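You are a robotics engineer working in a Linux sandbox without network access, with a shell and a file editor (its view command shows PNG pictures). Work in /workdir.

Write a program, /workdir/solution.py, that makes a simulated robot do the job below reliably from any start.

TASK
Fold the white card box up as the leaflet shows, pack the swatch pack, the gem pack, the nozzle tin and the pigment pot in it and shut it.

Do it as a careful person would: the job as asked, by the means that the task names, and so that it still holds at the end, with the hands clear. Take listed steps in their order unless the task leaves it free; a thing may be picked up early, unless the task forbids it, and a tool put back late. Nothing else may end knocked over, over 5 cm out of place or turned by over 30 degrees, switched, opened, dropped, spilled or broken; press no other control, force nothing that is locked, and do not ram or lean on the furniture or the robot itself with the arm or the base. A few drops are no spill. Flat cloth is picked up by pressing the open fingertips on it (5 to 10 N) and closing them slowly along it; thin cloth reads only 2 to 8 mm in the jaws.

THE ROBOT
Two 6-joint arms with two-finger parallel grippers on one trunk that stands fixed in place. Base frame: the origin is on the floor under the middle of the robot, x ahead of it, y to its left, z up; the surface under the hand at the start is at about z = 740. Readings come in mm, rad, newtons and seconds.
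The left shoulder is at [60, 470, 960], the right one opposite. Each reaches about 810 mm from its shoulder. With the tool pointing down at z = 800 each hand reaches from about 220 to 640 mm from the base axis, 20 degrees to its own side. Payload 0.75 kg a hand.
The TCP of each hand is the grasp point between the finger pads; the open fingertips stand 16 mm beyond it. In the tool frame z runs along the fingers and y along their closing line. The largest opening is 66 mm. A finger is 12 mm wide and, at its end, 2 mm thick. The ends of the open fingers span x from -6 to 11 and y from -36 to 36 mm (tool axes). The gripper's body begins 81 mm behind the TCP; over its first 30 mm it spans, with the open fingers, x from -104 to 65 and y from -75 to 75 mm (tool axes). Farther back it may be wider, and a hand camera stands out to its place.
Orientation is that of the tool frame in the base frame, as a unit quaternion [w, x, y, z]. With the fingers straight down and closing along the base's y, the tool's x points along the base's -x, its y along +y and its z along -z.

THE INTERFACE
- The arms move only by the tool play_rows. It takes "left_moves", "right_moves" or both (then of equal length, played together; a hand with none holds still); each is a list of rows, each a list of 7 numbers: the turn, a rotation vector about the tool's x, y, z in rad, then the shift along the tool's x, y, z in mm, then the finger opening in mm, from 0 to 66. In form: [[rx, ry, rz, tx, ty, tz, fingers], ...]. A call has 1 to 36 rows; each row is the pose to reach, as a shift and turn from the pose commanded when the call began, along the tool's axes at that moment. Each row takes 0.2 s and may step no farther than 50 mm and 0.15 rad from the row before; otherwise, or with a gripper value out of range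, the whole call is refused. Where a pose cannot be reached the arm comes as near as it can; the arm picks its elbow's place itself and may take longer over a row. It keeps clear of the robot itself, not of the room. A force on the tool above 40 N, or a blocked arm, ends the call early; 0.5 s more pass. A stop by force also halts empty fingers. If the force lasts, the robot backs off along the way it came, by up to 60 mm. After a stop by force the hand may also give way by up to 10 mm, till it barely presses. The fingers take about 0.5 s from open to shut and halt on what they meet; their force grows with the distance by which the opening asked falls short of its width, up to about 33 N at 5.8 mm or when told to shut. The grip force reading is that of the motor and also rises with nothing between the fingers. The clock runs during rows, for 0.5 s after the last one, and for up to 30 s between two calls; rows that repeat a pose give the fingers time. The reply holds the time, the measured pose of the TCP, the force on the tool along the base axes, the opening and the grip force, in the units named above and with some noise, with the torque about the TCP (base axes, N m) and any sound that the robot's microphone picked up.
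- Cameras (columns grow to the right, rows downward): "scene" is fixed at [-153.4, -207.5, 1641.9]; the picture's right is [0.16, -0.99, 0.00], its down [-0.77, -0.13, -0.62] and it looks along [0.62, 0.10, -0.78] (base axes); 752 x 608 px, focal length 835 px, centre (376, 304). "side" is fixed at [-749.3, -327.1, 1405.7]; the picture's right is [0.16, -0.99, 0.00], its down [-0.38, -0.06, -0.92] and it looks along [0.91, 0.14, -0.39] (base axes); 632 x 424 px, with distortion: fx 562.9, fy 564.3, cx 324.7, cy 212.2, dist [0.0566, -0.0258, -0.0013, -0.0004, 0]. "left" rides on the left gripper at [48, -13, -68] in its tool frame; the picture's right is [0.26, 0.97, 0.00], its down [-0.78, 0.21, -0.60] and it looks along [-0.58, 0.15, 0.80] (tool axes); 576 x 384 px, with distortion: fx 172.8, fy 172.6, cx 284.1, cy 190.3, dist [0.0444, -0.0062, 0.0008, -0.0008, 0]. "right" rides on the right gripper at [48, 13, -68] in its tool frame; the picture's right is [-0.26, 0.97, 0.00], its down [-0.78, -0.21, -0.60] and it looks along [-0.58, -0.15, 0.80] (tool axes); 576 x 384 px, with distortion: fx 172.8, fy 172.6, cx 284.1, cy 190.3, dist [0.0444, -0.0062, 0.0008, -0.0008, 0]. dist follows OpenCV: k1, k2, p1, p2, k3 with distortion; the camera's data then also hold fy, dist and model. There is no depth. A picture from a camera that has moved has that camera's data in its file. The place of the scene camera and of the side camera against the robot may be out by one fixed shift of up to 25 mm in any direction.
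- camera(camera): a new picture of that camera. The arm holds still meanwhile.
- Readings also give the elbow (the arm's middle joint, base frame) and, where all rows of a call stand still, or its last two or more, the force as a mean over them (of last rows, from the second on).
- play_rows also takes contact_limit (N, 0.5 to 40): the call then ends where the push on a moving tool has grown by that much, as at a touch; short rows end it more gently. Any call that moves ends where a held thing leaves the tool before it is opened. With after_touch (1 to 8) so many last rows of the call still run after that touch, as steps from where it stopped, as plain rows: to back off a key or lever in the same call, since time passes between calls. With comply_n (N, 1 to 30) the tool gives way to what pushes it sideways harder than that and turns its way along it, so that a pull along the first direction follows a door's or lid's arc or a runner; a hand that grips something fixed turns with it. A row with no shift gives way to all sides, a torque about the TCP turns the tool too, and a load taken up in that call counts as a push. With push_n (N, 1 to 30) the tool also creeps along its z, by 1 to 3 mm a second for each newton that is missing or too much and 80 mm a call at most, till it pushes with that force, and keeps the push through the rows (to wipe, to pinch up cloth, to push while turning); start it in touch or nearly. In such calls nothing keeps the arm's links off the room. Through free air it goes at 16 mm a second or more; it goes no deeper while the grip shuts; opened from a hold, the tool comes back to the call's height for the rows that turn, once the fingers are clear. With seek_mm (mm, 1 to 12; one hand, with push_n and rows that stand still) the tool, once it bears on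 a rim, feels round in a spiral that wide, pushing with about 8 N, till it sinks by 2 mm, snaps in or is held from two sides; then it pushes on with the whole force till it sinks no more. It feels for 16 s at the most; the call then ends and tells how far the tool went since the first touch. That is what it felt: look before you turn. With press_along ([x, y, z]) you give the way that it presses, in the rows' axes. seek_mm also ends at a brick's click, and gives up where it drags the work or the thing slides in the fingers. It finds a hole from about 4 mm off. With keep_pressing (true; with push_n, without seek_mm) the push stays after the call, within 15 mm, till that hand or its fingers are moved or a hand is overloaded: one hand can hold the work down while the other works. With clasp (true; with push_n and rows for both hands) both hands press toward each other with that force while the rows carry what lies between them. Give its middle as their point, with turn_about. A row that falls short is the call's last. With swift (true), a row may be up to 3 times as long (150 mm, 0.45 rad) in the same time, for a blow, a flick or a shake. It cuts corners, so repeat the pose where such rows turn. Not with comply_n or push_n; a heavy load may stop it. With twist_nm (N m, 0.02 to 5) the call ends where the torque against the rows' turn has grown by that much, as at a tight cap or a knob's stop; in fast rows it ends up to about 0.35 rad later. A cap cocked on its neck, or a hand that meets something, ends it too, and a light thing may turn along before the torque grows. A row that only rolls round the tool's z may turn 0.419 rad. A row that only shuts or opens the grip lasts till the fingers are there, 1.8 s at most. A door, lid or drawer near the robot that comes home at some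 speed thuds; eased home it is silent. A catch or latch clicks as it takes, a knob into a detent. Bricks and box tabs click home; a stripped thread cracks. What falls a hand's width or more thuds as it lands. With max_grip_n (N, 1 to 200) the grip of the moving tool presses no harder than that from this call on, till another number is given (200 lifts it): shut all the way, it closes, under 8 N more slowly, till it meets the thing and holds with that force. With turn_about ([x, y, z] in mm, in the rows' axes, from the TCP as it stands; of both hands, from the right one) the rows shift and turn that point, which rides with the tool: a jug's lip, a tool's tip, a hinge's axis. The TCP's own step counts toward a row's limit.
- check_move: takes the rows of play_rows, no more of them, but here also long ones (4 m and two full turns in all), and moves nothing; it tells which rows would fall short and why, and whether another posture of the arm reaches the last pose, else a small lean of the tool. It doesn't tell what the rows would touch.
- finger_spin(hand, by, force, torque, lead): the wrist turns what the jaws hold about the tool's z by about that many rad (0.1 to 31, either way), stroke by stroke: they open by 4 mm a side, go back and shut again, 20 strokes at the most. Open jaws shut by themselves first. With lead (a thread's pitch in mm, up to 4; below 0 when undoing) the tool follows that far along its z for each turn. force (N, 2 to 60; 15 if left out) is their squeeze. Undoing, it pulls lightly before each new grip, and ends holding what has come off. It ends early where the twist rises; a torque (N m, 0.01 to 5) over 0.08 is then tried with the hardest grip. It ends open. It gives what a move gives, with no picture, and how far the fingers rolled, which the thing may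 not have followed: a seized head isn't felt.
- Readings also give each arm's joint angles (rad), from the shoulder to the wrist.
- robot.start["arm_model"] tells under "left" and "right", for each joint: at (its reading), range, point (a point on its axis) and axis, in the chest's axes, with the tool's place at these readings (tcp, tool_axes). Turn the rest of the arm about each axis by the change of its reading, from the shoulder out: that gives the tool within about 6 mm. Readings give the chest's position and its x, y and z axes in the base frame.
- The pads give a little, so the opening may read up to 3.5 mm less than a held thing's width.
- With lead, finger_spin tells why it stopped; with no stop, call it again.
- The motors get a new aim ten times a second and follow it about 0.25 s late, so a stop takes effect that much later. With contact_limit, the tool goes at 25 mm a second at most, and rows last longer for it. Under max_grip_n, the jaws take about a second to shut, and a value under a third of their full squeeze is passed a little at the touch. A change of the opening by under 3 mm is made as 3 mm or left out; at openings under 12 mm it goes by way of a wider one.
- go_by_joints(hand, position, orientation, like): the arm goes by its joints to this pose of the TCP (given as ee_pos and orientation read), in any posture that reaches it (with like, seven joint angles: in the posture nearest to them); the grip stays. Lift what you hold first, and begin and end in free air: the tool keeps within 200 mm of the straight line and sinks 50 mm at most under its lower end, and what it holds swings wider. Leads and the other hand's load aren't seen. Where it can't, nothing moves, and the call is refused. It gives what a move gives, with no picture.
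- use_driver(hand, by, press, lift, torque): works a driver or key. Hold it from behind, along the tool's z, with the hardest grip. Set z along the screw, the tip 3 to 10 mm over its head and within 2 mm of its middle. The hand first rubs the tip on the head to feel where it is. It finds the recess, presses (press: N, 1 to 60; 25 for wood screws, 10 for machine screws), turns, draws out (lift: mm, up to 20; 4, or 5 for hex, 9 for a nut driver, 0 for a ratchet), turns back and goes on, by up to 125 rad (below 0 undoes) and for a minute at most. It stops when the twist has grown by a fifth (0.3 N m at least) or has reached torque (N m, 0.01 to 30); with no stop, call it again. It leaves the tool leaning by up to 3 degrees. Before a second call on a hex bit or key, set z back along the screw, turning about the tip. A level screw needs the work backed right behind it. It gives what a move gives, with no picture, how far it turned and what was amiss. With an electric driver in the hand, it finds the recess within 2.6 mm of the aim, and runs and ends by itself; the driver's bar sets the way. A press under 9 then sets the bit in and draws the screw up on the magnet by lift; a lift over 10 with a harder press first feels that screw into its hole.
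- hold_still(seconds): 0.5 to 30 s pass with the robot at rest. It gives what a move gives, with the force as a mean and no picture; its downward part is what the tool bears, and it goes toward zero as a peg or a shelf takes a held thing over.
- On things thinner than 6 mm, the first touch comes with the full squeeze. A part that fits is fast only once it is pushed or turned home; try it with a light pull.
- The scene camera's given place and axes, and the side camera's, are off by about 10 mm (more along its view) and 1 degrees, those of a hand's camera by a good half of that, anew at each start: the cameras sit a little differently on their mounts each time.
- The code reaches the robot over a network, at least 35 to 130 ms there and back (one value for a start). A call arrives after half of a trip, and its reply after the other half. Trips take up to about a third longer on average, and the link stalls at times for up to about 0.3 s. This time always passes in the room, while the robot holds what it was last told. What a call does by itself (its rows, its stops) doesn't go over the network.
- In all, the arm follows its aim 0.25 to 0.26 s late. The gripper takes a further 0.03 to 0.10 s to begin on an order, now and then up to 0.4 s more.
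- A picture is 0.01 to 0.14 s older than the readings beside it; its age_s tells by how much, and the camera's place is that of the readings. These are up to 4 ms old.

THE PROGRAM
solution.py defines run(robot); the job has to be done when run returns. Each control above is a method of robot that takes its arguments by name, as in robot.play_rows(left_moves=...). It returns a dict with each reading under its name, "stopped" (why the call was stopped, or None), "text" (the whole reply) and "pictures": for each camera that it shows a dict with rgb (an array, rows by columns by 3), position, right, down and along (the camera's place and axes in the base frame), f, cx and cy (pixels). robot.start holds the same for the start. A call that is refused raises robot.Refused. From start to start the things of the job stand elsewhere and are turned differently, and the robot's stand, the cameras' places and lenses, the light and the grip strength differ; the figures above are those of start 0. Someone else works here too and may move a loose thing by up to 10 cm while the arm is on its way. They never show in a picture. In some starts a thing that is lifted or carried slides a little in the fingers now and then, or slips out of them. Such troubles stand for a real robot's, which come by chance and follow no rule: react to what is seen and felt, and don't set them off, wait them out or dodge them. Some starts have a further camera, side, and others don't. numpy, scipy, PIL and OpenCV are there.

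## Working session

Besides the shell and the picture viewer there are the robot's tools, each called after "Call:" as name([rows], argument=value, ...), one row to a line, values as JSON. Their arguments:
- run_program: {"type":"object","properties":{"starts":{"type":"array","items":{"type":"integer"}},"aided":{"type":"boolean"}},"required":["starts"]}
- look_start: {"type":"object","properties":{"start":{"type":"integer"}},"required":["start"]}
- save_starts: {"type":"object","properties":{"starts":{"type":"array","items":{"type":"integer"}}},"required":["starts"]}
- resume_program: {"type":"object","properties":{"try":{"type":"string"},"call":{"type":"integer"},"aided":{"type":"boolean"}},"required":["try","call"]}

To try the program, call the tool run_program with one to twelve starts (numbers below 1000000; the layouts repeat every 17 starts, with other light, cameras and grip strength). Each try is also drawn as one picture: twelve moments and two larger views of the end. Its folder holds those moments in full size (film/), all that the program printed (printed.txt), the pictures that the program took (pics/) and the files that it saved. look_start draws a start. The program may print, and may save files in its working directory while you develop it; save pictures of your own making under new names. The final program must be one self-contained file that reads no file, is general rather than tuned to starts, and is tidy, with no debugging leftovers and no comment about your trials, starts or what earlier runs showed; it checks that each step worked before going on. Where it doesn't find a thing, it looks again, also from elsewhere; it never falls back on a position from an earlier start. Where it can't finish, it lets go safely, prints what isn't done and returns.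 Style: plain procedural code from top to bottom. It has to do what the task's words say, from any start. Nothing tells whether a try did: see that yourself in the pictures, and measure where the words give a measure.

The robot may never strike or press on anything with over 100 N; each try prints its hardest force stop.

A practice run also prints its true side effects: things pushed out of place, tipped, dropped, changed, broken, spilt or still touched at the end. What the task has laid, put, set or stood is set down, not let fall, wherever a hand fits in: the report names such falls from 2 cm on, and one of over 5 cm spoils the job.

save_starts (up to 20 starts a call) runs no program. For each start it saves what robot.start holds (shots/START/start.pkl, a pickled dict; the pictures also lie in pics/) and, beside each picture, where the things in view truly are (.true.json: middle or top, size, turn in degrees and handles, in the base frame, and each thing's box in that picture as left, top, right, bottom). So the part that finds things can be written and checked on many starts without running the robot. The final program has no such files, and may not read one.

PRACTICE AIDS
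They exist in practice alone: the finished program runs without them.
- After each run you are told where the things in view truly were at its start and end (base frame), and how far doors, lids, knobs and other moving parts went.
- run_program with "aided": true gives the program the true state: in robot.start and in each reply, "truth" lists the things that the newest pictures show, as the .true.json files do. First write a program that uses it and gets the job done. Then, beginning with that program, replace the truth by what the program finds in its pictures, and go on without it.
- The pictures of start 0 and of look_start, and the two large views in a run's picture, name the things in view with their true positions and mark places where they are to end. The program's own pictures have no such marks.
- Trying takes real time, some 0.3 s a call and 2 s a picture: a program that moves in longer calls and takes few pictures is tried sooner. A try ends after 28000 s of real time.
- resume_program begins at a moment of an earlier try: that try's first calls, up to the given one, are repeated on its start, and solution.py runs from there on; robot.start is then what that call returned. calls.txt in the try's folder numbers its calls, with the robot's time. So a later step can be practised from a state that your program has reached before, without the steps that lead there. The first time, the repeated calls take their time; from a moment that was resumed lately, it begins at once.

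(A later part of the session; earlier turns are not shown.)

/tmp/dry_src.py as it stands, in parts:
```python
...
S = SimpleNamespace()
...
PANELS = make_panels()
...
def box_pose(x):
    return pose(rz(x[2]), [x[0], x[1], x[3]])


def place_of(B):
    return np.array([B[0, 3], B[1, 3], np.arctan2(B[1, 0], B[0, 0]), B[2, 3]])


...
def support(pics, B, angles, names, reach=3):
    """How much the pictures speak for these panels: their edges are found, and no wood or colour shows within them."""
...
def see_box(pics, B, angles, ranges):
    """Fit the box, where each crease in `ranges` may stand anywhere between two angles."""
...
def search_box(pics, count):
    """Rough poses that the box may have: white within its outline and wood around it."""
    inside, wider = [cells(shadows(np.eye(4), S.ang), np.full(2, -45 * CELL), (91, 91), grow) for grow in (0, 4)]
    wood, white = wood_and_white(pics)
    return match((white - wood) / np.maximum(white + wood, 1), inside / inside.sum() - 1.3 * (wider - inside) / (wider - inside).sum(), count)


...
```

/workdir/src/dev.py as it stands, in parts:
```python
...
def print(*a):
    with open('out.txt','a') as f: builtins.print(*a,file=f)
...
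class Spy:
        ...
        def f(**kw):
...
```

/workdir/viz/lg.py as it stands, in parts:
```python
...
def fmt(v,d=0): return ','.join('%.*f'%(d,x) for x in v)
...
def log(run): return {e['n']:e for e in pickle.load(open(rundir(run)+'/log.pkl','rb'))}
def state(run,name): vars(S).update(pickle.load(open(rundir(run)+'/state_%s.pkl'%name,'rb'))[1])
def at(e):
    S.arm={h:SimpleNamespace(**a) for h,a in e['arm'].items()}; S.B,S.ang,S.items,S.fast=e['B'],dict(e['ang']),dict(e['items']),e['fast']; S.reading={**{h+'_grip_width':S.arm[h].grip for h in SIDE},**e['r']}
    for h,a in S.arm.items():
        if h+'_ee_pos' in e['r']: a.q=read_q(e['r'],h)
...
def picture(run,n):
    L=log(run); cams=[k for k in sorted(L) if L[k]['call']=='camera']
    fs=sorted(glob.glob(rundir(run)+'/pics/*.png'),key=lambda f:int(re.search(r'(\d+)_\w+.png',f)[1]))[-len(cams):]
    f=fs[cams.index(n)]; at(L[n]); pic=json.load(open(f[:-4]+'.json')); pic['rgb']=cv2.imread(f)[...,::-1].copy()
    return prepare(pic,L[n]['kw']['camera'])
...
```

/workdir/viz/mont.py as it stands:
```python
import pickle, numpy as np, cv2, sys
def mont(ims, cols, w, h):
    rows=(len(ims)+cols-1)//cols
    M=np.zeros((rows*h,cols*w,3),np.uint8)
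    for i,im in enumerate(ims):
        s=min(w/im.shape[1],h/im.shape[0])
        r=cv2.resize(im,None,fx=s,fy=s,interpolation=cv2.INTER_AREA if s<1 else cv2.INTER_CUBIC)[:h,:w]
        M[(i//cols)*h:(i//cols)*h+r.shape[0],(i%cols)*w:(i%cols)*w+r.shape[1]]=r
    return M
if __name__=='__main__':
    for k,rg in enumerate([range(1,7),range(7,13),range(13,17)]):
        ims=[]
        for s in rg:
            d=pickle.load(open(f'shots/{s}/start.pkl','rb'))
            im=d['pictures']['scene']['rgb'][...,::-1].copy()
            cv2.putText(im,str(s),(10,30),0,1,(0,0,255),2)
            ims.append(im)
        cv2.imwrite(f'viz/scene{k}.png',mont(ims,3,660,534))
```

View /workdir/runs/071_start12/film.png

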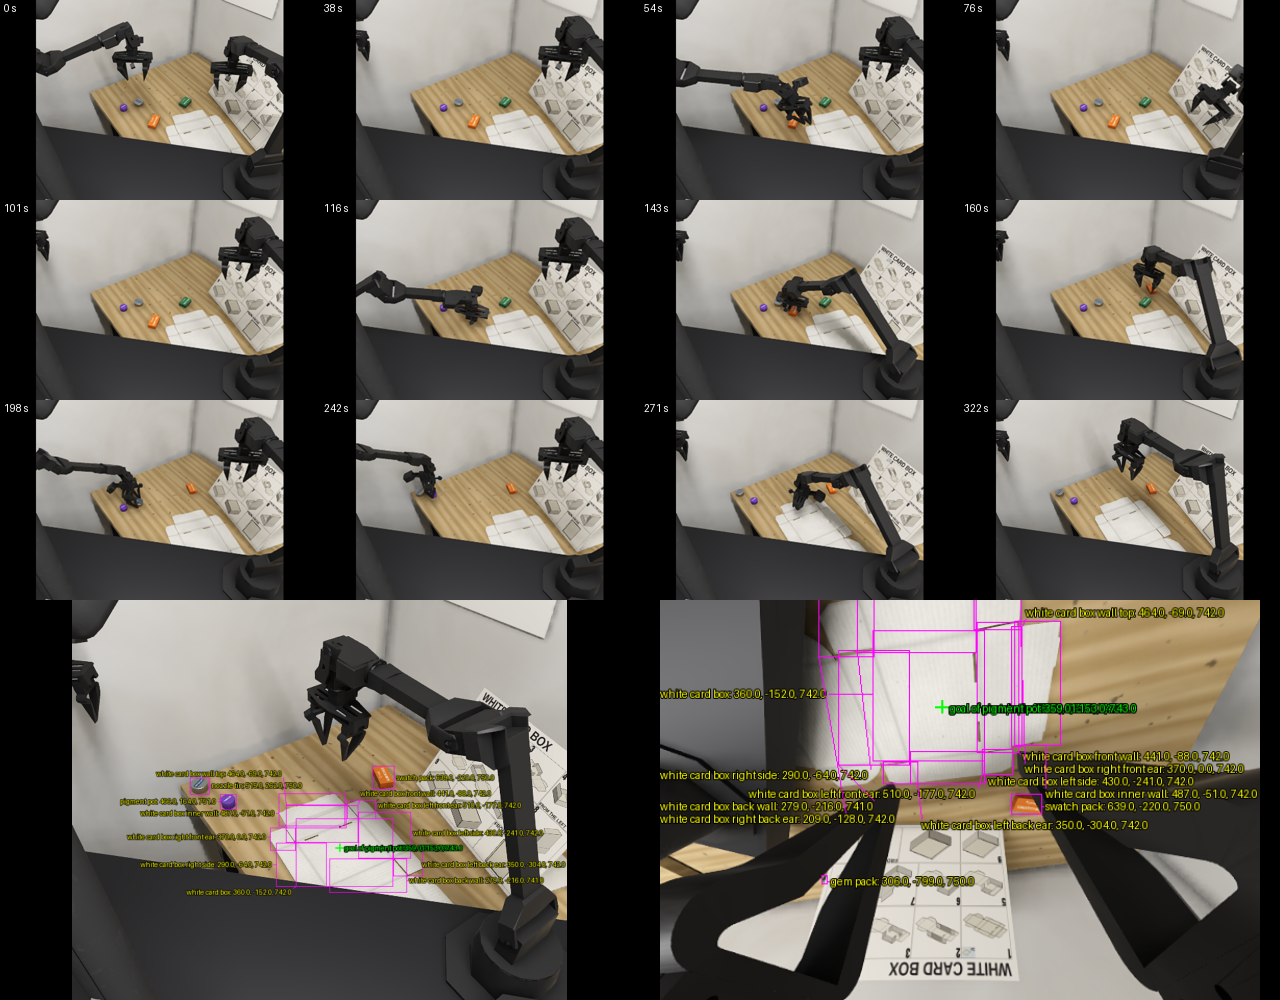

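```bash
cd /workdir && cat viz/lg.py; cat src/dev.py; python3 viz/lg.py 071_start12 33 48 | cut -c1-220;  python3 viz/lg.py 071_start12 105 143 | cut -c1-220
```

```text
import sys,pickle,glob,json,re
exec(''.join(open('/workdir/src/%s.py'%n).read() for n in 'kin ctl box vis see find plan look task fold job'.split()))
sys.path.insert(0,'/workdir/viz')
np.set_printoptions(precision=1,suppress=True,linewidth=200)
def fmt(v,d=0): return ','.join('%.*f'%(d,x) for x in v)
def rundir(run): return min(glob.glob('/workdir/runs/'+run+'*'),key=len)
def log(run): return {e['n']:e for e in pickle.load(open(rundir(run)+'/log.pkl','rb'))}
def state(run,name): vars(S).update(pickle.load(open(rundir(run)+'/state_%s.pkl'%name,'rb'))[1])
def at(e):
    S.arm={h:SimpleNamespace(**a) for h,a in e['arm'].items()}; S.B,S.ang,S.items,S.fast=e['B'],dict(e['ang']),dict(e['items']),e['fast']; S.reading={**{h+'_grip_width':S.arm[h].grip for h in SIDE},**e['r']}
    for h,a in S.arm.items():
        if h+'_ee_pos' in e['r']: a.q=read_q(e['r'],h)
def trace(run,a,b,hands=None):
    L=log(run); last={}
    for n in range(a,b+1):
        if n not in L: print(n,"refused"); continue
        e=L[n]
        if e['call']=='camera': print(n,'camera',e['kw']['camera']); continue
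        at(e); Bi=inv(S.B); s='%d %s'%(n,'<'.join(x for x in e['by'][::-1] if x not in('g','<lambda>','play'))[:22])
        for h in hands or SIDE:
            p=apply(Bi@where(h),TIP); w=e['r'].get(h+'_grip_width',0); F=Bi[:3,:3]@e['r'][h+'_wrist_force']
            if h not in last or np.abs(last[h]-np.r_[p,w]).max()>0.4 or hands: s+=' |%s %s miss %s F %s w%.1f/%.0f f%.0f'%(h[0],fmt(p),fmt(p-apply(Bi@aimed(h),TIP),1),fmt(F),w,S.arm[h].grip,e['r'][h+'_finger_force'])
            last[h]=np.r_[p,w]
        print(s,e['r'].get('heard') or '')
def picture(run,n):
    L=log(run); cams=[k for k in sorted(L) if L[k]['call']=='camera']
    fs=sorted(glob.glob(rundir(run)+'/pics/*.png'),key=lambda f:int(re.search(r'(\d+)_\w+.png',f)[1]))[-len(cams):]
    f=fs[cams.index(n)]; at(L[n]); pic=json.load(open(f[:-4]+'.json')); pic['rgb']=cv2.imread(f)[...,::-1].copy()
    return prepare(pic,L[n]['kw']['camera'])
def overlay(pic,B,angles,tag='',z=2):
    im=cv2.resize(pic['rgb'][...,::-1],None,fx=z,fy=z,interpolation=cv2.INTER_CUBIC); e=edges_seen(pic,camera_pose(pic),frames(B,angles),list(PANELS),2)
    for a,o,n,f in zip(e.at,e.off,e.n,e.found):
        p=(a-o*n)*z; cv2.circle(im,(int(p[0]),int(p[1])),1,(0,200,0) if f and abs(o)<1.3 else (0,0,255),-1)
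    cv2.putText(im,tag,(4,20),0,.7,(0,0,255),2); return im
from mont import mont
if __name__=='__main__' and len(sys.argv)>3: trace(sys.argv[1],int(sys.argv[2]),int(sys.argv[3]),sys.argv[4:])

import pickle, os, time, traceback, builtins
def print(*a):
    with open('out.txt','a') as f: builtins.print(*a,file=f)
np.set_printoptions(precision=1, suppress=True, linewidth=200)
LOG=[]
SHORT={'right side':'S+','left side':'S-','right front ear':'F+','left front ear':'F-','right back ear':'B+','left back ear':'B-','front wall':'fw','wall top':'top','inner wall':'in','back wall':'bw','lid':'lid','right lid wing':'W+','left lid wing':'W-','lid flap':'flap'}
def fmt(v,d=0): return ','.join('%.*f'%(d,x) for x in v)
def pl(x): return fmt(np.array(x[:3])*[1,1,57.3])
class Spy:
    def __init__(s,robot,n=0): s.r=robot; s.start=robot.start; s.Refused=robot.Refused; s.n=n; s.truth={}; s.fresh={}; s.see(robot.start)
    def see(s,r):
        for t in r.get('truth') or []: k=t['name'].replace('white card box ',''); s.truth[k]=s.fresh[k]=t
    def __getattr__(s,k):
        def f(**kw):
            s.n+=1
            try: r=getattr(s.r,k)(**kw)
            except s.Refused as e: print('   ## refused',s.n,k,str(e)[:150]); raise
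            for a in r:
                if 'out of reach' in a or not any(w in a for w in ('left','right','chest','clock','stopped','text','pictures','truth','taken','head pan','stops so far')): print('   ##',s.n,a,str(r[a])[:90])
            if r.get('stopped') and ('held thing' not in r['stopped'] or S.held): print('   ##',s.n,r['stopped'][:90])
            if k=='camera': s.see(r)
            LOG.append(dict(n=s.n,call=k,kw=kw if k=='camera' else None,r={a:b for a,b in r.items() if a not in('pictures','text')},arm={h:dict(vars(a)) for h,a in S.arm.items()},B=S.B,ang=dict(S.ang),items=dict(S.items),fast=set(S.fast),packed=set(S.packed),ranges=getattr(S,'ranges',None),by=[x.name for x in traceback.extract_stack()[-6:-1]]))
            return r
        return f
def mark(name):
    wait(0.5); pickle.dump((S.robot.n,{k:v for k,v in vars(S).items() if k!='robot'}),open('state_%s.pkl'%name,'wb')); pickle.dump(LOG,open('log.pkl','wb'))
    open('state_%s.key'%name,'w').write('%.1f %s'%(S.reading['clock'],S.reading['left_ee_pos']))
    print('== %s call %d t %.0f'%(name,S.robot.n,S.reading['clock']))
def restore(robot,path):
    n,d=pickle.load(open(path,'rb')); vars(S).update(d); S.robot=Spy(robot,n)
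def box_err():
    b=S.robot.truth.get('white card box')
    if not b: return ''
    d=place_of(S.B)-[*b['centre'][:2],np.radians(b['yaw']-90),740]; d[2]=(d[2]+np.pi)%(2*np.pi)-np.pi
    return 'err '+fmt(d[:3]*[1,1,57.3])+(' TILT %d'%b['tilt'] if b['tilt']>1 else '')
def peek(tag='',cams=('scene',)):
    S.robot.fresh={}
    for c in cams: S.robot.camera(camera=c)
    t=S.robot.fresh; b=t.get('white card box')
    print('  [%d] %s:'%(S.robot.n,tag),b and fmt([*b['centre'],(b['yaw']-90)%360,b['tilt']]),' '.join('%s=%d'%(s,t[k]['now']) for k,s in SHORT.items() if k in t and abs(t[k]['now'])>1))
def ang(cam,*names):
    S.robot.fresh={}; S.robot.camera(camera=cam); t=S.robot.fresh; b=t.get('white card box')
    return ' '.join('%s=%.1f'%(s,t[k]['now']) for k,s in SHORT.items() if k in t and s in names)+(' box %d %d %d %d'%(*b['centre'],(b['yaw']-90)%360) if b else '')
def tell(h,tag=''):
    Bi=inv(S.B); a=apply(Bi@where(h),TIP); print('   ',S.robot.n,tag,h[0],fmt(a),'miss',fmt(a-apply(Bi@aimed(h),TIP),1),'F',fmt(Bi[:3,:3]@S.reading[h+'_wrist_force']),'w%.0f f%.0f'%(S.reading[h+'_grip_width'],S.reading[h+'_finger_force']))
def item_errs():
    t=S.robot.truth
    return ' '.join('%s %s'%(k[:3],fmt(T[:2,3]-t[k]['centre'][:2])+(':%d'%((np.degrees(place_of(T)[2])-t[k]['yaw']+90)%180-90) if 'pack' in k else '')) for k,T in S.items.items() if k in t)
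def hook(name,after=None,before=None):
    f=globals()[name]
    def g(*a,**k):
        if before: before(*a,**k)
        r=f(*a,**k)
        if after: after(r,*a,**k)
        return r
    globals()[name]=g
SHOWN={}
def after_look(pics,ranges=None,*a,**k):
    t=S.robot.fresh; out=[]
    for n,s in SHORT.items():
        v=t[n]['now'] if n in t else np.nan
        if n in (ranges or {}) or abs(S.ang[n]-v)>4 or abs(v-SHOWN.get(n,0))>3: out.append('%s=%.0f/%.0f'%(s,S.ang[n],v)); SHOWN[n]=v
    print('    look[%d] n%d %s %s %s'%(S.robot.n,len(pics),pl(place_of(S.B)),box_err(),' '.join(out)))
def before_look(ranges=None,*a,**k): S.robot.fresh={}; S.ranges=ranges or {}
hook('look',after_look,before_look)
def said(n): return lambda *a,**k: print('  [%d] %s %s'%(S.robot.n,n,' '.join(SHORT.get(x,str(x)) for x in a if isinstance(x,(str,int)))))
for n in 'nip_up lay_over fold_ear raise_front lock_front raise_lid shut_lid press_lid carry_item slide_leg seek_item overview'.split(): hook(n,None,said(n))
hook('keep_views',lambda r,fits: print('    views',' '.join('%s%d/%d'%(f.hand[0],f.agree,f.count) for f in fits),'| res',fmt(r,1),box_err(),'z%.1f'%S.B[2,3]))
hook('survey',lambda *a: print('    items',item_errs(),'| leaflet',fmt(S.leaflet[10]),'walls',len(S.walls)))
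hook('hover_over',lambda o,name,p: print('    hover',o.hand[0],item_errs().partition(name[:3])[2].split(' ')[1:2],'to',fmt(o.goal[:3,3])))
def steps(last=99):
    for k,(what,step) in list(enumerate(STEPS))[S.first:last]:
        step(); mark(str(k+1))
    if last>=len(STEPS):
        for h in SIDE: park(h)
def harness(robot,body,src=None):
    import glob
    if robot.start['clock']>0:
        d='/workdir/runs/%s/log.pkl'%src[0]; L=pickle.load(open(d,'rb')); i=[e['n'] for e in L].index(src[1])
        states=[(pickle.load(open(f,'rb')),f) for f in glob.glob(d[:-7]+'state_[0-9].pkl')]
        (n,st),f=max([s for s in states if s[0][0]<=src[1]],key=lambda s:s[0][0])
        vars(S).update(st); S.first=int(f[-5]); S.robot=Spy(robot,src[1])
        if n<src[1]:
            e,nx=L[i],L[min(i+1,len(L)-1)]
            assert e['call'] in('camera','hold_still')
            S.arm={h:SimpleNamespace(**a) for h,a in e['arm'].items()}
            S.B,S.ang,S.items,S.fast=nx['B'],dict(nx['ang']),dict(nx['items']),set(nx['fast']); S.packed=set(nx.get('packed',S.packed))
            note(next(x['r'] for x in L[i::-1] if 'left_ee_pos' in x['r']))
        pickle.dump((src[1],{k:v for k,v in vars(S).items() if k!='robot'}),open('state_%d.pkl'%S.first,'wb'))
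        print('from',src,'step',S.first+1)
    else: begin(Spy(robot)); S.first=0
    try: body()
    except Exception as e:
        print('FAIL',repr(e)[:200],' < '.join('%s:%d'%(f.name,f.lineno) for f in traceback.extract_tb(e.__traceback__)[::-1] if f.name not in('g','f','<lambda>'))[:400]); mark('fail')
    pickle.dump(LOG,open('log.pkl','wb')); builtins.print(open('out.txt').read()[-60:])
def pick(robot,cases):
    def gap(src):
        e=[e for e in pickle.load(open('/workdir/runs/%s/log.pkl'%src[0],'rb')) if e['n']<=src[1] and 'clock' in e['r']][-1]
        return abs(e['r']['clock']-robot.start['clock'])
    src=min(cases,key=gap); harness(robot,cases[src],src)
33 wait<mark<steps<harnes |l 330,588,329 miss -1.1,2.7,-0.7 F 1,-1,0 w65.9/66 f0 |r -31,-21,353 miss 0.5,0.5,0.4 F 1,0,-2 w65.9/66 f0 
34 swing<travel<park<hove |r -9,-77,326 miss -0.1,-0.4,-1.9 F 0,-0,2 w65.9/66 f0 
35 swing<travel<hover_ove |l 174,176,89 miss -0.2,3.1,-0.7 F 0,12,-0 w65.9/66 f0 |r -9,-77,325 miss 0.0,-1.0,-2.5 F -0,-1,1 w65.9/66 f0 
36 camera left
37 swing<travel<hover_ove |l 176,173,89 miss 0.2,2.3,-1.1 F 0,10,0 w65.9/64 f0 
38 move<arrive<carry_item |l 177,172,28 miss 1.2,1.1,-1.5 F -0,-0,1 w65.9/64 f0 
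39 settle<arrive<carry_it |l 175,171,31 miss -0.7,-0.4,2.5 F -1,-4,1 w65.9/64 f0 
40 move<carry_item |l 175,170,7 miss -0.6,-0.7,2.3 F 1,7,2 w65.9/64 f0 
41 set_grip<carry_item |l 176,169,7 miss 0.4,-2.6,2.3 F 0,6,2 w0.1/0 f0 
42 set_grip<let_go<attemp |l 177,167,7 miss 0.5,-1.3,-0.0 F -1,-2,2 w10.1/10 f0 
43 move<lift_off<let_go<a |l 177,167,19 miss 1.0,-2.0,5.6 F -0,-10,-2 w10.1/10 f0 
44 move<lift_off<let_go<a |l 178,167,109 miss 1.4,-1.1,5.3 F -0,2,-3 w10.1/10 f0 
45 anchor<resync<travel<p |l 178,167,110 miss 2.2,-1.9,6.1 F -1,-7,1 w10.1/10 f0 
46 swing<travel<park<look |l 332,584,329 miss 0.5,-0.9,-1.2 F 3,-3,2 w10.1/10 f0 
47 anchor<resync<travel<l |l 331,585,328 miss -0.1,-0.0,-1.7 F 2,-4,2 w10.1/10 f0 
48 swing<travel<look |l 331,585,328 miss -0.5,0.6,-2.3 F 2,-2,1 w10.1/10 f0 |r -35,-8,262 miss -0.3,0.0,-1.4 F 4,-0,1 w65.9/66 f0 
105 swing<travel<carry_ite |l 376,334,44 miss -1.4,0.9,3.4 F 3,-6,-2 w35.1/0 f7 |r -13,-73,328 miss -3.6,2.0,-0.3 F 0,-1,-0 w51.1/51 f0 
106 move<arrive<carry_item |l 377,336,27 miss -0.4,2.6,0.3 F -0,-1,0 w35.1/0 f7 
107 settle<arrive<carry_it |l 379,332,25 miss 0.8,-1.4,-2.3 F 0,-2,1 w35.1/0 f7 
108 settle<arrive<carry_it |l 377,333,29 miss -0.4,-0.8,1.7 F 0,-1,1 w35.1/0 f7 
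109 move<carry_item |l 377,334,1 miss -0.4,1.1,2.4 F -2,3,5 w35.1/0 f8 
110 set_grip<carry_item |l 377,335,0 miss -1.0,1.1,1.6 F -2,4,8 w47.7/48 f0 
111 move<lift_off<carry_it |l 378,334,8 miss -0.2,0.2,3.5 F 1,-5,-2 w48.2/48 f0 
112 move<lift_off<carry_it |l 378,333,43 miss -0.0,-0.3,4.4 F -0,1,-3 w48.2/48 f0 
113 swing<travel<park<slid |l 332,585,328 miss -0.4,-0.8,-1.5 F 2,-3,2 w48.2/48 f0 
114 swing<travel<press<sli |l 332,586,328 miss 0.0,0.3,-1.6 F 1,-2,1 w48.2/48 f0 |r 107,5,75 miss -0.4,-0.2,0.9 F 1,-0,2 w0.0/0 f25 
115 camera right
116 move<arrive<press<slid |r 107,6,13 miss 0.2,0.5,1.2 F 2,0,1 w0.0/0 f24 
117 move<press<slide_leg |r 106,6,4 miss -0.9,0.6,1.7 F -1,-1,5 w0.0/0 f24 
118 lean<press<slide_leg 
119 slide_leg<attempt |r 252,138,5 miss -0.3,-4.4,1.8 F -9,-5,9 w0.0/0 f25 
120 slide_leg<attempt |r 254,140,4 miss 1.2,-7.0,1.7 F -8,-7,9 w0.0/0 f24 
121 move<lift_off<slide_le |l 186,449,328 miss -0.3,0.8,-1.9 F 1,-1,1 w48.2/48 f0 |r 111,10,13 miss 3.1,1.3,4.4 F 2,1,-2 w0.0/0 f24 
122 move<lift_off<slide_le |r 108,11,76 miss 0.9,2.0,3.7 F 0,-1,-2 w0.0/0 f24 
123 swing<travel<look |r -59,21,348 miss 0.0,0.6,-5.0 F 2,2,-0 w65.9/66 f0 
124 camera right
125 swing<travel<look |r -62,-6,195 miss -0.6,-2.2,-0.1 F 6,2,-1 w65.9/66 f0 
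126 camera right
127 swing<travel<look |r -141,77,231 miss -1.1,-2.4,-2.5 F 1,2,-2 w65.9/66 f0 
128 camera right
129 swing<travel<park<over |r -153,-212,326 miss 0.9,0.6,-1.6 F 3,-0,2 w65.9/66 f0 
130 swing<travel<overview |l 68,417,321 miss 1.7,1.0,-0.0 F -1,4,-3 w65.9/66 f0 |r -154,-213,326 miss 0.1,0.6,-1.7 F 4,0,2 w65.9/66 f0 
131 camera left
132 swing<travel<overview |l 101,302,316 miss -1.4,1.5,0.4 F -1,5,-2 w65.9/66 f0 
133 camera left
134 swing<travel<overview |l 208,216,335 miss -0.1,3.1,0.6 F -2,5,-3 w65.9/66 f0 
135 camera left
136 swing<travel<park<over |l 186,445,330 miss -0.8,-3.0,-0.4 F 3,-2,1 w65.9/66 f0 
137 swing<travel<overview |l 186,447,329 miss -0.9,-1.2,-1.0 F 2,-4,2 w65.9/66 f0 |r -191,-100,322 miss 0.1,-0.7,-0.2 F -3,-1,-3 w65.9/66 f0 
138 camera right
139 swing<travel<overview |r -78,-59,314 miss -0.6,2.3,-0.1 F -4,-1,-2 w65.9/66 f0 
140 camera right
141 swing<travel<overview |r 54,-92,331 miss -1.3,1.7,0.4 F -5,-0,-2 w65.9/66 f0 
142 camera right
143 anchor<resync<travel<l |l -283,-439,328 miss 0.5,-1.3,-0.8 F -1,1,-0 w65.9/66 f0 |r -53,67,331 miss -2.0,0.9,0.6 F -2,-0,0 w65.9/66 f0 
```

```bash
cd /workdir && cat > viz/t12.py <<'E'
exec(open('/workdir/viz/lg.py').read().split("if __name__")[0])
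import time
run='071_start12'; state(run,'1'); L=log(run)
pics=[picture(run,n) for n in (124,126,128,131,133,135,138,140,142)]
at(L[142]); print('expected',fmt(place_of(S.B)[:3]*[1,1,57.3]), 'truth 360,-152,38')
t=time.time(); C=search_box(pics,6); print(time.time()-t)
for B in [S.B]+C+[box_pose([366,-157,np.radians(38),S.B[2,3]])]:
    t=time.time(); f=see_box(pics,B,dict(S.ang),{}); print(fmt(place_of(B)[:3]*[1,1,57.3]),'->',fmt(place_of(f.B)[:3]*[1,1,57.3]),'share %.2f sup %.0f'%(f.share,support(pics,f.B,f.angles,list(PANELS))),'%.1f'%(time.time()-t))
E
python3 viz/t12.py
```

```text
expected 357,-120,27 truth 360,-152,38
0.2473311424255371
357,-120,27 -> 360,-126,26 share 0.09 sup -556 1.3
396,-138,48 -> 402,-128,39 share 0.27 sup -262 1.4
316,-218,-129 -> 307,-219,-130 share 0.15 sup -595 1.4
268,-226,-144 -> 263,-232,-145 share 0.24 sup -117 1.3
348,-170,-150 -> 366,-157,-142 share 0.54 sup -39 1.5
380,-122,72 -> 385,-118,70 share 0.06 sup -1122 1.5
332,-234,-108 -> 319,-240,-112 share 0.07 sup -1007 1.4
366,-157,38 -> 366,-157,38 share 0.81 sup 1095 1.4
```

```bash
cd /workdir && cat runs/071_start20/out.txt | cut -c1-400 | head -120
```

```text
  [2] overview 
    views l40/63 l158/186 l107/110 r170/277 r289/351 r138/166 | res 0.5,0.7,1.0,0.3,0.6 err -1,-4,0 z739.9
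    views l121/170 l229/309 l172/318 r171/223 r255/331 r234/272 | res 1.6,0.6,1.4,0.6,0.7,0.8,0.7,1.5,1.5,1.1 err -3,-0,1 z738.7
    items swa -3,0:2 gem -2,1:0 noz -3,-1 pig -3,0 | leaflet 734,62,739 walls 3
== 1 call 31 t 92
  [31] slide_leg 
  [31] carry_item swatch pack
    hover l ['-2,1:1'] to 572,398,739
   ## 41 stopped in row 8 (left hand): the held thing left the tool; the commanded pose is now the 
Trying again: stopped in row 8 (left hand): the held thing left the tool; the commanded pose is now the measured one
    look[49] n1 376,-55,58 err -2,0,1 
    look[70] n1 400,4,87 err -2,2,0 
  [70] slide_leg 
    look[92] n1 402,4,91 err -2,1,-0 
    views l224/229 l212/229 l292/337 l227/263 r237/355 r224/291 r319/369 r328/359 | res 1.6,0.6,1.3,0.7,0.7,1.0,0.8,1.8,1.6,1.2,0.9,0.8,1.3,0.8,1.3,0.9,2.5,1.2 err -1,0,-0 z738.5
== 2 call 114 t 273
  [114] nip_up S+ 3
    look[145] n2 404,3,90 err -1,1,0 S+=63/62
  [145] lay_over S+ 155
    look[162] n2 407,3,90 err -1,2,0 S+=81/80
  [162] nip_up S- 3
  [162] slide_leg 
    look[182] n1 403,-10,86 err -2,2,0 S+=88/80
    look[211] n2 400,-12,86 err -2,2,1 S-=57/58
  [211] lay_over S- 155
    look[226] n2 395,-12,85 err -3,2,0 S-=78/79
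  [226] lay_over S- 160
    look[242] n2 390,-11,85 err -2,2,0 S-=85/84
== 3 call 243 t 516
  [243] fold_ear F+
    look[263] n2 391,-12,86 err -1,1,1 S+=67/67 F+=86/87
  [263] fold_ear F-
    look[284] n2 390,-10,85 err -2,3,0 S-=78/76 F-=95/95
  [284] fold_ear B+
    look[305] n2 390,-12,86 err -1,-0,1 S+=66/66 B+=83/83
  [305] fold_ear B-
    look[328] n2 391,-13,85 err -1,1,0 S-=71/71 B-=91/92
== 4 call 329 t 720
  [329] raise_front 
  [329] nip_up in 1 32
    look[348] n1 392,-15,86 err -0,0,1 
    look[370] n2 391,-13,86 err -1,2,1 fw=51/49 top=-8/1 in=25/18
  [370] lay_over S+ 93
    look[387] n2 394,-12,85 err -1,2,0 S+=82/80 top=-8/1 in=26/17
  [387] lay_over S- 93
    look[402] n2 390,-12,85 err -1,2,0 S-=83/83 B-=80/80 fw=53/48 top=-12/1 in=23/17
  [402] lock_front 
Trying again: the tabs did not click
    look[467] n2 395,-12,85 err -1,1,-0 F-=100/88 fw=54/52 top=34/39 in=73/71
  [467] lock_front 
Trying again: the tabs did not click
    look[546] n2 397,-15,85 err -1,1,1 S+=91/88 S-=87/88 F+=75/90 F-=94/90 fw=90/90 top=58/70 in=118/109
  [546] lock_front 
Trying again: no two postures fit to lock the front wall
    look[551] n2 397,-14,85 err -1,2,1 F-=81/90 top=38/70 in=118/109
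  [551] lock_front 
Trying again: no two postures fit to lock the front wall
    look[556] n2 397,-15,85 err -1,1,1 F+=78/90 F-=80/90 top=48/70 in=118/109
FAIL Stuck('the front wall does not lock') fold_front:1923 < steps:2039 < harness:2058
== fail call 557 t 1176
```

```bash
cd /workdir && cat src/fold.py
```

```text
# ---------------------------------------------------------------- folding

TILTS = (-40, -30, -20, -10, 0, 10, 20, 30, 40)
FRONT = ('front wall', 'wall top', 'inner wall')
SIDES = ('right side', 'left side')
WINGS = ('right lid wing', 'left lid wing')
EARS = ('right front ear', 'left front ear', 'right back ear', 'left back ear')
SHUT = {'back wall': 88.0, 'lid': 92.0, 'lid flap': 87.0}
PIN = 22
ROLL = {21: (-11, 99, 55, 66), 45: (-26, 88, 50, 59), 68: (-34, 73, 37, 53), 88: (-33, 59, 26, 46), 100: (-28, 49, 15, 38),
        115: (-27, 40, 8, 36), 130: (-25, 30, 4, 32), 150: (-18, 20, 0, 23), 170: (-11, 14, 0, 14)}


def pinned(F, way, pin, roll, width):
    """The tool pose with the inner fingertip on the card, `pin` mm inside of a crease, and the hand rolled inward."""
    tilt, flip, w = way
    return F @ on_tip(stance(tilt, -roll, flip), [-pin, w, CARD / 2 - 1], -flip * width / 2)


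def plan_pin(name, rows, tilts):
    """A posture for rows of (pin, roll, opening) at a crease."""
    F, rim, options = crease_frame(name), PANELS[name].rim, []
    span = rim[rim[:, 0] > PANELS[name].length - 4, 1].max()
    for way in product(tilts, (1, -1), span * np.linspace(-0.8, 0.8, 7)):
        poses = [shift(UP) @ pinned(F, way, *row) for row in rows]
        widths = [row[2] for row in rows[:1] + rows]
        options += [option(h, [shift(70 * UP) @ poses[0]] + poses, widths, abs(way[0]) / 40 + abs(way[2]) / span / 4, way=way) for h in SIDE]
    return best(options, np.concatenate([raised_dots(without=family([name])), room_dots()]), 'fold the ' + name)


def pin_down(name, rows, tilts, force=PIN):
    """Press the inner fingertip down by a crease; gives the hand and its pose for any (pin, roll, opening)."""
    o = fitted(lambda: plan_pin(name, rows, tilts))
    F = crease_frame(name)
    park(OTHER[o.hand])
    press(o, force)
    return o.hand, lambda *row: pinned(F, o.way, *row)


def nip_up(name, passes, top=46):
    """Raise a panel with one hand: one fingertip pins the crease, the other finger nips the edge, and the hand rolls."""
    length, flat = PANELS[name].length, S.ang[name] < 12
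    wide = min(length + 12, 66)
    h, at = pin_down(name, [(6, -3, wide), (3, top / 2, length), (3, top, length - 12)], (-12, -6, 0, 6, 12), 1 if flat else PIN)
    if flat:
        move(h, at(8, -3, length + 5), 2, length + 5, max_grip_n=200)
        lean(h, -PIN * UP)
    for again in range(passes):
        move(h, at(3, 0 if again else -3, length * np.cos(np.radians(S.ang[name]))), 4, 0, max_grip_n=11)
        lean(h, -PIN * UP)
        if flat and not again:
            move(h, at(3, 1, length), 0.5)
        width = S.reading[h + '_grip_width']
        move(h, [at(3, top * k / 3, max(width - 2, 10)) for k in (1, 2, 3)], 5)
        wait(2)
        S.ang[name] = 0.55 * (S.ang[name] + top)
        S.arm[h].push = -12 * UP
        move(h, [at(3, top * 2 / 3, (width + wide) / 2), at(3, top / 3, wide), at(3, 0, wide)], 7, [(width + wide) / 2, wide, wide])
    lift_off(h)


def lay_over(name, top):
    """Pin the card well inside of a raised panel and close the jaws, which lays the panel over toward the angle `top`."""
    length = PANELS[name].length
    pin = min(60 - length * np.cos(np.radians(S.ang[name])), length + 5)
    roll = np.interp(top, [90, 130], [6, 26 + 9 * (pin < 40)])
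    r = np.radians(roll)
    a = min(np.radians(top), np.pi / 2 + r + np.arcsin(min(pin * np.cos(r) / length, 1)))
    end = (1.5 + pin * np.sin(a) - 1.5 * np.cos(a)) / np.sin(a - r)
    rows = [(pin, 0, 66), (pin, roll / 2, max(59, end)), (pin, roll, max(47, end)), (pin, roll, (max(47, end) + end) / 2), (pin, roll, end)]
    h, at = pin_down(name, rows, TILTS)
    move(h, [at(*row) for row in rows[1:]], 3, [row[2] - 1.5 for row in rows[1:]], max_grip_n=200 if top > 100 else 7)
    wait(3)
    lean(h, -8 * UP)
    move(h, [at(*row) for row in rows[-2::-1]], 5, [row[2] for row in rows[-2::-1]])
    S.ang[name] = max(0.58 * np.degrees(a), S.ang[name])
    lift_off(h)


def stand_up(name, least, top):
    """Work a panel till it stays at the angle `least` or more, laying it over a little farther each time."""
    tops = iter(range(top, 360, 5))

    def work():
        if S.ang[name] < 53:
            nip_up(name, 3 if S.ang[name] < 20 else 2 if S.ang[name] < 38 else 1)
        else:
            lay_over(name, next(tops))
    persist(lambda: S.ang[name] >= least, work, {name: (0, 102)}, 'the %s does not stay up' % name, 8)


def plan_held(names, options, shapes, what):
    """How one hand may take panels through a row of shapes while the other holds the base down."""
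    swept = [raised_dots(a) for a in shapes]
    workers = ranked(options, [np.concatenate([raised_dots(a, without=names), room_dots()]) for a in shapes], swept)
    spots = BASE_SPOTS * bool(workers)
    around = np.unique(np.concatenate(swept + [room_dots()]).round(), axis=0)
    return best_pair(workers, ranked(holds(spots, (60, 26), frames(S.B, S.ang)[names[0]][:3, 3]), around), what)


def hold_for(worker, holder):
    """Put the holding hand down on the base and bring the working hand to its start."""
    park(worker.hand)
    press(holder, 21)
    travel(worker.hand, worker.T[0], worker.width[0])
    arrive(worker, 3)
    return worker.hand, worker


def plan_ear(name):
    F = crease_frame(name)
    out, inward = F[:3, 0], unit(F[:3, 2] * [1, 1, 0])
    G = pose(np.array([-inward, np.cross(UP, -inward), UP]).T, apply(F, [0, -27 * np.sign(F[2, 1]), 0]) + 7 * UP)
    sense = np.sign(out @ G[:3, 1])
    steps = np.r_[S.ang[name], S.ang[name], np.linspace(S.ang[name], 164, 9)]
    a = np.radians(steps)
    clear = np.r_[40, 22, 3 + 5 * np.abs(np.sin(a[2:]))]
    ahead, inside = 42 * np.cos(a) + clear * np.sin(a), 42 * np.sin(a) - clear * np.cos(a)
    path = list(zip(-inside, sense * ahead, np.r_[70, np.zeros(len(steps) - 1)], np.interp(steps, [90, 160], [0, -12])))
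    options = [option(h, [G @ pose(stance(-sense * tilt, slant + more, flip), p) @ shift(-TIP - [0, flip * 23, 0]) for *p, more in path],
                      46, abs(tilt - 25) / 40 + abs(slant - 5) / 30)
               for h, tilt, slant, flip in product(SIDE, (15, 20, 25, 30, 35), (0, 5, 10), (1, -1))]
    return plan_held([name, PANELS[name].parent], options, [{name: a} for a in steps], 'fold the ' + name)


def fold_ear(name):
    """Swing an ear in with the pad of one finger, low down so that the side wall stays upright."""
    h, o = hold_for(*fitted(lambda: plan_ear(name)))
    move(h, o.T[1:], 5)
    wait(3)
    move(h, o.T[9:4:-1], 8)
    S.ang[name] = 85
    S.ang[PANELS[name].parent] = min(S.ang[PANELS[name].parent], 80)
    lift_off(h)
    lift_off(OTHER[h])


def sweeps(F, rows, places, tilts=TILTS):
    """Ways to take a fingertip along rows of (x, z, slant, opening, finger: 1 outer, -1 inner) in the frame of a crease."""
    return [option(h, [F @ on_tip(stance(tilt, slant, flip), [x, w, z], finger * flip * wide / 2) for x, z, slant, wide, finger in rows],
                   [r[3] for r in rows], abs(tilt) / 60 + abs(w) / 150) for h, tilt, flip, w in product(SIDE, tilts, (1, -1), places)]


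def on_inner_wall(angles, r, gap):
    """The spot `r` mm along the inner wall and `gap` mm off its outer face, as (x, z) in the frame of the front wall's crease."""
    return apply(inv(crease_frame('front wall')) @ frames(S.B, {**S.ang, **dict(zip(FRONT, angles))})['inner wall'], [r, 0, -CARD / 2 - gap])[[0, 2]]


def plan_front():
    now = tuple(S.ang[n] for n in FRONT)
    shapes = [np.maximum(a, now) for a in [now] * 3 + [(7, 2, 16), (15, 5, 19), (26, 8, 22), (38, 9, 24), (55, 10, 27), (72, 11, 31), (90, 12, 35)]]
    edges = [on_inner_wall(a, 50.6, -CARD / 2) for a in shapes]
    rows = [(edges[0][0] + 10, z, 12, 66) for z in (70, 1.5)] + [(x - 4, max(z - 13, 1.5), 12, 66) for x, z in edges[2:7]]
    rows += [(*on_inner_wall(a, 36, 0), slant, wide) for a, slant, wide in zip(shapes[7:], (16, 21, 26), (52, 40, 32))]
    options = sweeps(crease_frame('front wall'), [r + (1,) for r in rows], (-10, 0, 10))
    return plan_held(FRONT, options, [dict(zip(FRONT, a)) for a in shapes], 'raise the front wall')


def raise_front():
    """Crease the inner wall, get a finger under its edge and push the front upright with it."""
    if S.ang['front wall'] + S.ang['inner wall'] < 10:
        S.ang.update(zip(FRONT, (0.0, 0.0, 0.0)))
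        nip_up('inner wall', 1, 32)
        look()
        S.ang['inner wall'] = 12.0
    h, o = hold_for(*fitted(plan_front))
    move(h, o.T[1:], 4, o.width[1:])
    wait(3)
    move(h, [o.T[8], o.T[7], shift(35 * S.B[:3, 0]) @ o.T[7]], 10, 66)
    S.ang.update(zip(FRONT, (45, 1, 22)))
    lift_off(h, 50)
    lift_off(OTHER[h])


def roll_rows():
    """The inner fingertip's way for the inner wall's bends in ROLL; the outer one gets under the wall's top early and keeps the front upright."""
    now, top, inner = [S.ang[n] for n in FRONT]
    spots = [on_inner_wall((a, top, inner), 41, gap) for a, gap in ((now, 24), (now, 3), ((2 * now + 86) / 3, 0), ((now + 2 * 86) / 3, 0))]
    lead = [(x, z, slant, wide) for (x, z), slant, wide in zip([spots[0] + [0, 55]] + spots, (40, 40, 42, 50, 55), (56, 56, 58, 64, 66))]
    return lead + [row for a, row in ROLL.items() if a > min(top + inner - 10, 80)]


def plan_lock():
    """One hand's roll and pinch of the front, the other's hold on the base meanwhile, and its press on the wall's top."""
    F = crease_frame('front wall')
    around = np.concatenate([raised_dots(without=FRONT + EARS[:2]), room_dots()])
    rolls = ranked(sweeps(F, [r + (-1,) for r in roll_rows()], (-35, -20, 20, 35), (-30, -20, -10, 10, 20, 30)), around)
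    presses = []
    for w, way, tilt, roll in product((-62, -48, 48, 62), range(0, 360, 20), (10, 20, 30, 40), (0, 90, 180, 270)):
        R = rz(np.radians(way)) @ stance(tilt, 0, 1) @ rz(np.radians(roll))
        if abs(R[0, 0]) > 0.75 and (roll % 180 or R[0, 0] * R[2, 0] > 0):
            T = S.B @ on_tip(R, [72, w, 58.5])
            presses += [option(h, [shift(40 * UP) @ T, T], 0, tilt / 60) for h in SIDE]
    ends = [option(o.hand, o.T[-1:], 10, score=o.score, whole=o) for o in rolls]
    end, push = best_pair(ends, ranked(presses, room_dots()), 'lock the front wall', 3)
    holders = ranked(holds(BASE_SPOTS, (60, 26), F[:3, 3]), np.concatenate([raised_dots(dict(zip(FRONT, (85, 15, 80)))), room_dots()]))
    return end.whole, best_pair([end.whole], holders, 'roll the front wall')[1], push


def lock_front():
    """Roll the inner wall down over the ears, pinch it to the front wall and press on the wall's top till the tabs click."""
    roll, holder, push = fitted(plan_lock)
    h, g = roll.hand, push.hand
    park(h)
    press(holder, 21)
    travel(h, roll.T[0], roll.width[0])
    move(h, roll.T[1], 15)
    settle(h)
    S.clicks = 0
    for part, force, below in ((slice(2, -6), 0, 75), (slice(-6, -4), 6, 59), (slice(-4, -2), 10, 56.5), (slice(-2, None), 10, 54)):
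        S.arm[h].push = -force * UP
        move(h, roll.T[part], 4, roll.width[part])
        if apply(inv(S.B) @ where(h), TIP)[2] > below:
            raise Trouble('the inner wall does not go down past the ears')
    set_grip(h, 0)
    wait(3)
    lean(h, -min(17, 31 - 0.65 * miss(h)[2]) * UP)
    for _ in range(30):
        wait(2)
        if S.reading[h + '_grip_width'] < 12:
            break
    else:
        raise Trouble('the inner wall does not fold flat')
    push.T = shift(max(apply(inv(S.B) @ where(h), TIP)[0] - 73, 0) * S.B[:3, 0]) @ push.T
    lean(h, -7 * UP)
    S.ang.update(zip(FRONT, (90, 58, 121)))
    lift_off(g)
    travel(g, push.T[0], 0)
    arrive(push)
    for force, aside, eased in ((24, 0, 7.2), (29, 0, 8), (30, -2, 8), (30, 2, 8)):
        if S.clicks < 2:
            set_grip(h, 0)
            if aside:
                lift_off(g, 8)
            move(g, shift(aside * S.B[:3, 0] - UP) @ push.T[1], 2.5)
            lean(g, -force * UP)
            set_grip(h, eased)
            wait(2)
    lift_off(g)
    lean(h, 0 * UP)
    set_grip(h, 30)
    lift_off(h)
    if S.clicks < 2:
        S.ang.update(zip(FRONT, (55, 33, 68)))
        raise Trouble('the tabs did not click')
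    S.ang.update({**dict(zip(FRONT, (89.5, 86, 93))), **dict.fromkeys(SIDES + EARS[:2], 89.0)})
    S.fast = set(FRONT + SIDES + EARS[:2])


def lid_shape(total):
    back = min(0.62 * total, 90)
    return {'back wall': back, 'lid': total - back}


def plan_raise():
    totals, options = [0, 0, 12, 25, 40, 55, 67, 78], []
    shapes = [lid_shape(t) for t in totals]
    for h, (wing, s), along, flip in product(SIDE, zip(WINGS, (1, -1)), (-15, 0), (1, -1)):
        spots = [apply(frames(S.B, {**S.ang, **a})[wing], [24, s * along, 0]) for a in shapes]
        turns = [S.B[:3, :3] @ ry(np.radians(max(0.3 * t, t - 48))) @ rz(s * np.pi / 2) @ stance(0, -3, flip) for t in totals]
        poses = [pose(R, p - R @ TIP) for R, p in zip(turns, spots)]
        options.append(option(h, [shift(60 * UP) @ poses[0]] + poses[1:], [30, 30] + [3] * 6))
    return plan_held(('base',) + WINGS, options, shapes, 'raise the lid')


def raise_lid():
    """Take the lid by a wing and lift it, so that it stays well off the table."""
    h, o = hold_for(*fitted(lambda: (plan_shut(22, 0), plan_raise()))[1])
    move(h, o.T[1], 3)
    set_grip(h, 0)
    move(h, o.T[2:], 8)
    wait(3)
    move(h, o.T[[6, 5, 4]], 10)
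    set_grip(h, 30)
    move(h, o.T[4] @ shift(-60 * UP), 12)
    S.ang.update({'back wall': 22, 'lid': 0.1})
    lift_off(OTHER[h])


def astride(slope, bend, on_lid, on_flap):
    """Place, tilt and opening that put one fingertip on the lid and the other on its flap (box frame), so far from their corner."""
    F = frames(np.eye(4), {**S.ang, 'back wall': 90, 'lid': 90 - slope, 'lid flap': bend})
    a, b = apply(F['lid'], [PANELS['lid'].length - on_lid, 0, -1.5]), apply(F['lid flap'], [on_flap, 0, -1.5])
    tilt, width = max(np.arctan2(a[2] - b[2], b[0] - a[0]), 0.22), np.linalg.norm(b - a)
    return b - width / 2 * ry(tilt)[:, 0], np.degrees(tilt), width


def plan_push(back, lid):
    """Ways to push the lid over from these angles, and then to back the box; a lid that is creased already is pushed by its hinge."""
    if lid > 36:
        path = [({'back wall': a}, 10, gap) for a, gap in zip([back] * 3 + list(np.linspace(back, 90, 6)), (45, 45, 20, 6, 0, 0, 0, 0, 0))]
    else:
        path = [(lid_shape(total) if total > back + lid else {'back wall': back}, r, gap) for total, r, gap in
                ((0, 170, 34), (0, 170, 34), (0, 125, 34), (55, 120, 6), (75, 110, 0), (95, 75, 0), (115, 55, 0), (130, 55, 0), (143, 55, 0))]
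    spots = [apply(frames(S.B, {**S.ang, **shape})['lid'], [r, 0, -1.5 - gap]) for shape, r, gap in path]
    spots = [spots[0] + 100 * UP] + spots[1:] + list(apply(S.B, [(-80, 0, 95), (-98, 0, 68), (-92, 0, 43), (-81.6, 0, 43)]))
    shapes, options = [shape for shape, _, _ in path + path[-1:] * 4], []
    for h, tilt, flip in product(SIDE, (45, 55), (1, -1)):
        turns = [S.B[:3, :3] @ ry(-np.radians(tilt if k < 5 else 55)) @ rz(np.pi / 2) @ stance(0, 0, flip) for k in range(len(spots))]
        options.append(option(h, [pose(R, p - R @ TIP) for R, p in zip(turns, spots)], [0] * 10 + [25, 50, 50]))
    return ranked(options, [np.concatenate([raised_dots(a, without=('lid', 'lid flap', 'back wall')), room_dots()]) for a in shapes],
                  [raised_dots(a) for a in shapes])


def plan_shut(back, lid):
    """One hand's push on the lid, the other's hold on the front wall meanwhile, and its tuck of the flap (the last pose lets the flap go)."""
    def on_lid(slope, tilt, width):
        rear = apply(frames(np.eye(4), {**S.ang, 'back wall': 90, 'lid': 90 - slope})['lid'], [125, 0, -1.5])
        return rear + width / 2 * ry(np.radians(tilt))[:, 0], tilt, width
    holders, tucks, rest = [], [], np.clip(S.ang['lid flap'], 55, 85)
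    for h, way, flip in product(SIDE, (-20, 0, 20), (1, -1)):
        T = S.B @ on_tip(rz(np.radians(way)) @ stance(0, 40, flip), [70.5, 0, 56.5])
        holders.append(option(h, [shift(50 * UP) @ T, T], 0, abs(way) / 40))
    push, hold = best_pair(plan_push(back, lid), ranked(holders, room_dots()), 'shut the lid')
    rows = [astride(*r) for r in ((44, rest, 18, 32), (32, rest, 18, 32), (31, 90, 18, 32), (28, 108, 18, 31), (19, 108, 18, 30), (13.5, 106, 18, 26))]
    rows += [on_lid(*r) for r in ((13, 30, 36), (12, 16, 48), (6, 10, 48), (0, 10, 48), (32, 6, 66))]
    for flip, tilt in product((1, -1), (-15, 0, 15)):
        poses = [S.B @ pose(stance(tilt, t, flip), p - stance(tilt, t, flip) @ TIP) for p, t, _ in rows]
        tucks.append(option(hold.hand, [poses[0] @ shift(-40 * UP)] + poses, [r[2] for r in rows[:1] + rows], abs(tilt) / 20))
    return push, hold, best_pair(ranked(tucks, room_dots()), [option(push.hand, push.T[8:9], 0, score=0)], 'tuck the flap')[0]


def tuck_flap(tuck):
    """Bend the flap in and lower the lid; jaws that stay too wide are on the flap's edge, and take it anew."""
    g, h, ahead = tuck.hand, OTHER[tuck.hand], S.B[:3, 0]
    for _ in range(3):
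        for k, force in enumerate((3, 5, 5, 5, 2, 0, 0, 0), 3):
            S.arm[h].push, S.arm[g].push = force * ahead, -force * ahead
            play({h: [S.arm[h].aim]})
            move(g, tuck.T[k], 3, tuck.width[k])
            if k < 7 and S.reading[g + '_grip_width'] > tuck.width[k] + 6:
                break
        else:
            return
        S.arm[h].push, S.arm[g].push = np.zeros(3), np.zeros(3)
        play({h: [S.arm[h].aim]})
        set_grip(g, 60)
        move(g, tuck.T[-1], 4, tuck.width[-1])
        move(g, tuck.T[2], 3, tuck.width[2])
    raise Trouble('the flap does not go in')


def shut_lid():
    """One hand pushes the lid over and then backs the box; the other holds the front wall, then tucks the flap in and presses the lid home."""
    push, hold, tuck = fitted(lambda: plan_shut(S.ang['back wall'], S.ang['lid']))
    h, g, ahead = push.hand, hold.hand, S.B[:3, 0]
    park(h)
    press(hold, 29)
    wait(2)
    lean(g, -23 * UP)
    travel(h, push.T[0], 0)
    move(h, push.T[1:6], 10)
    move(h, push.T[6:9], 6)
    lean(h, -5 * UP * (S.ang['lid'] > 36))
    S.ang.update({'back wall': 55, 'lid': 30})
    S.arm[g].push = np.zeros(3)
    move(g, [shift(8 * UP) @ hold.T[1], shift(45 * ahead + 25 * UP) @ hold.T[1], shift(45 * ahead) @ tuck.T[0], tuck.T[0]], 14, [0, 0, 50, tuck.width[0]])
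    settle(g)
    move(g, tuck.T[1:3], 4, tuck.width[1:3])
    S.arm[h].push = np.zeros(3)
    move(h, push.T[9:12], 10, push.width[9:12])
    move(h, push.T[12], 3)
    tuck_flap(tuck)
    wait(4)
    S.ang.update(SHUT)
    move(h, push.T[[11, 10]], 10)
    lift_off(g, 90)
    lift_off(h)


def press_lid():
    """Press the tucked lid down by its front edge, feeling its height, till it lies flush with the walls."""
    spots = [(48, v, PANELS['back wall'].length + CARD) for v in (0, -20, 20)]
    o = fitted(lambda: best(holds(spots, [0]), room_dots(), 'press the lid down'))
    h, flush = o.hand, o.T[1][2, 3]
    park(OTHER[h])
    travel(h, o.T[0], 0)
    arrive(o, 35)
    for _ in range(10):
        over = where(h)[2, 3] - flush
        if over > 0 and aimed(h)[2, 3] > flush - 22:
            move(h, shift(-min(over + 1.5, 14) * UP) @ aimed(h), 2.5)
    wait(3)
    if where(h)[2, 3] > flush + 3:
        raise Trouble('the lid does not go all the way down')
    S.ang.update(SHUT)
    lift_off(h, 90)
```

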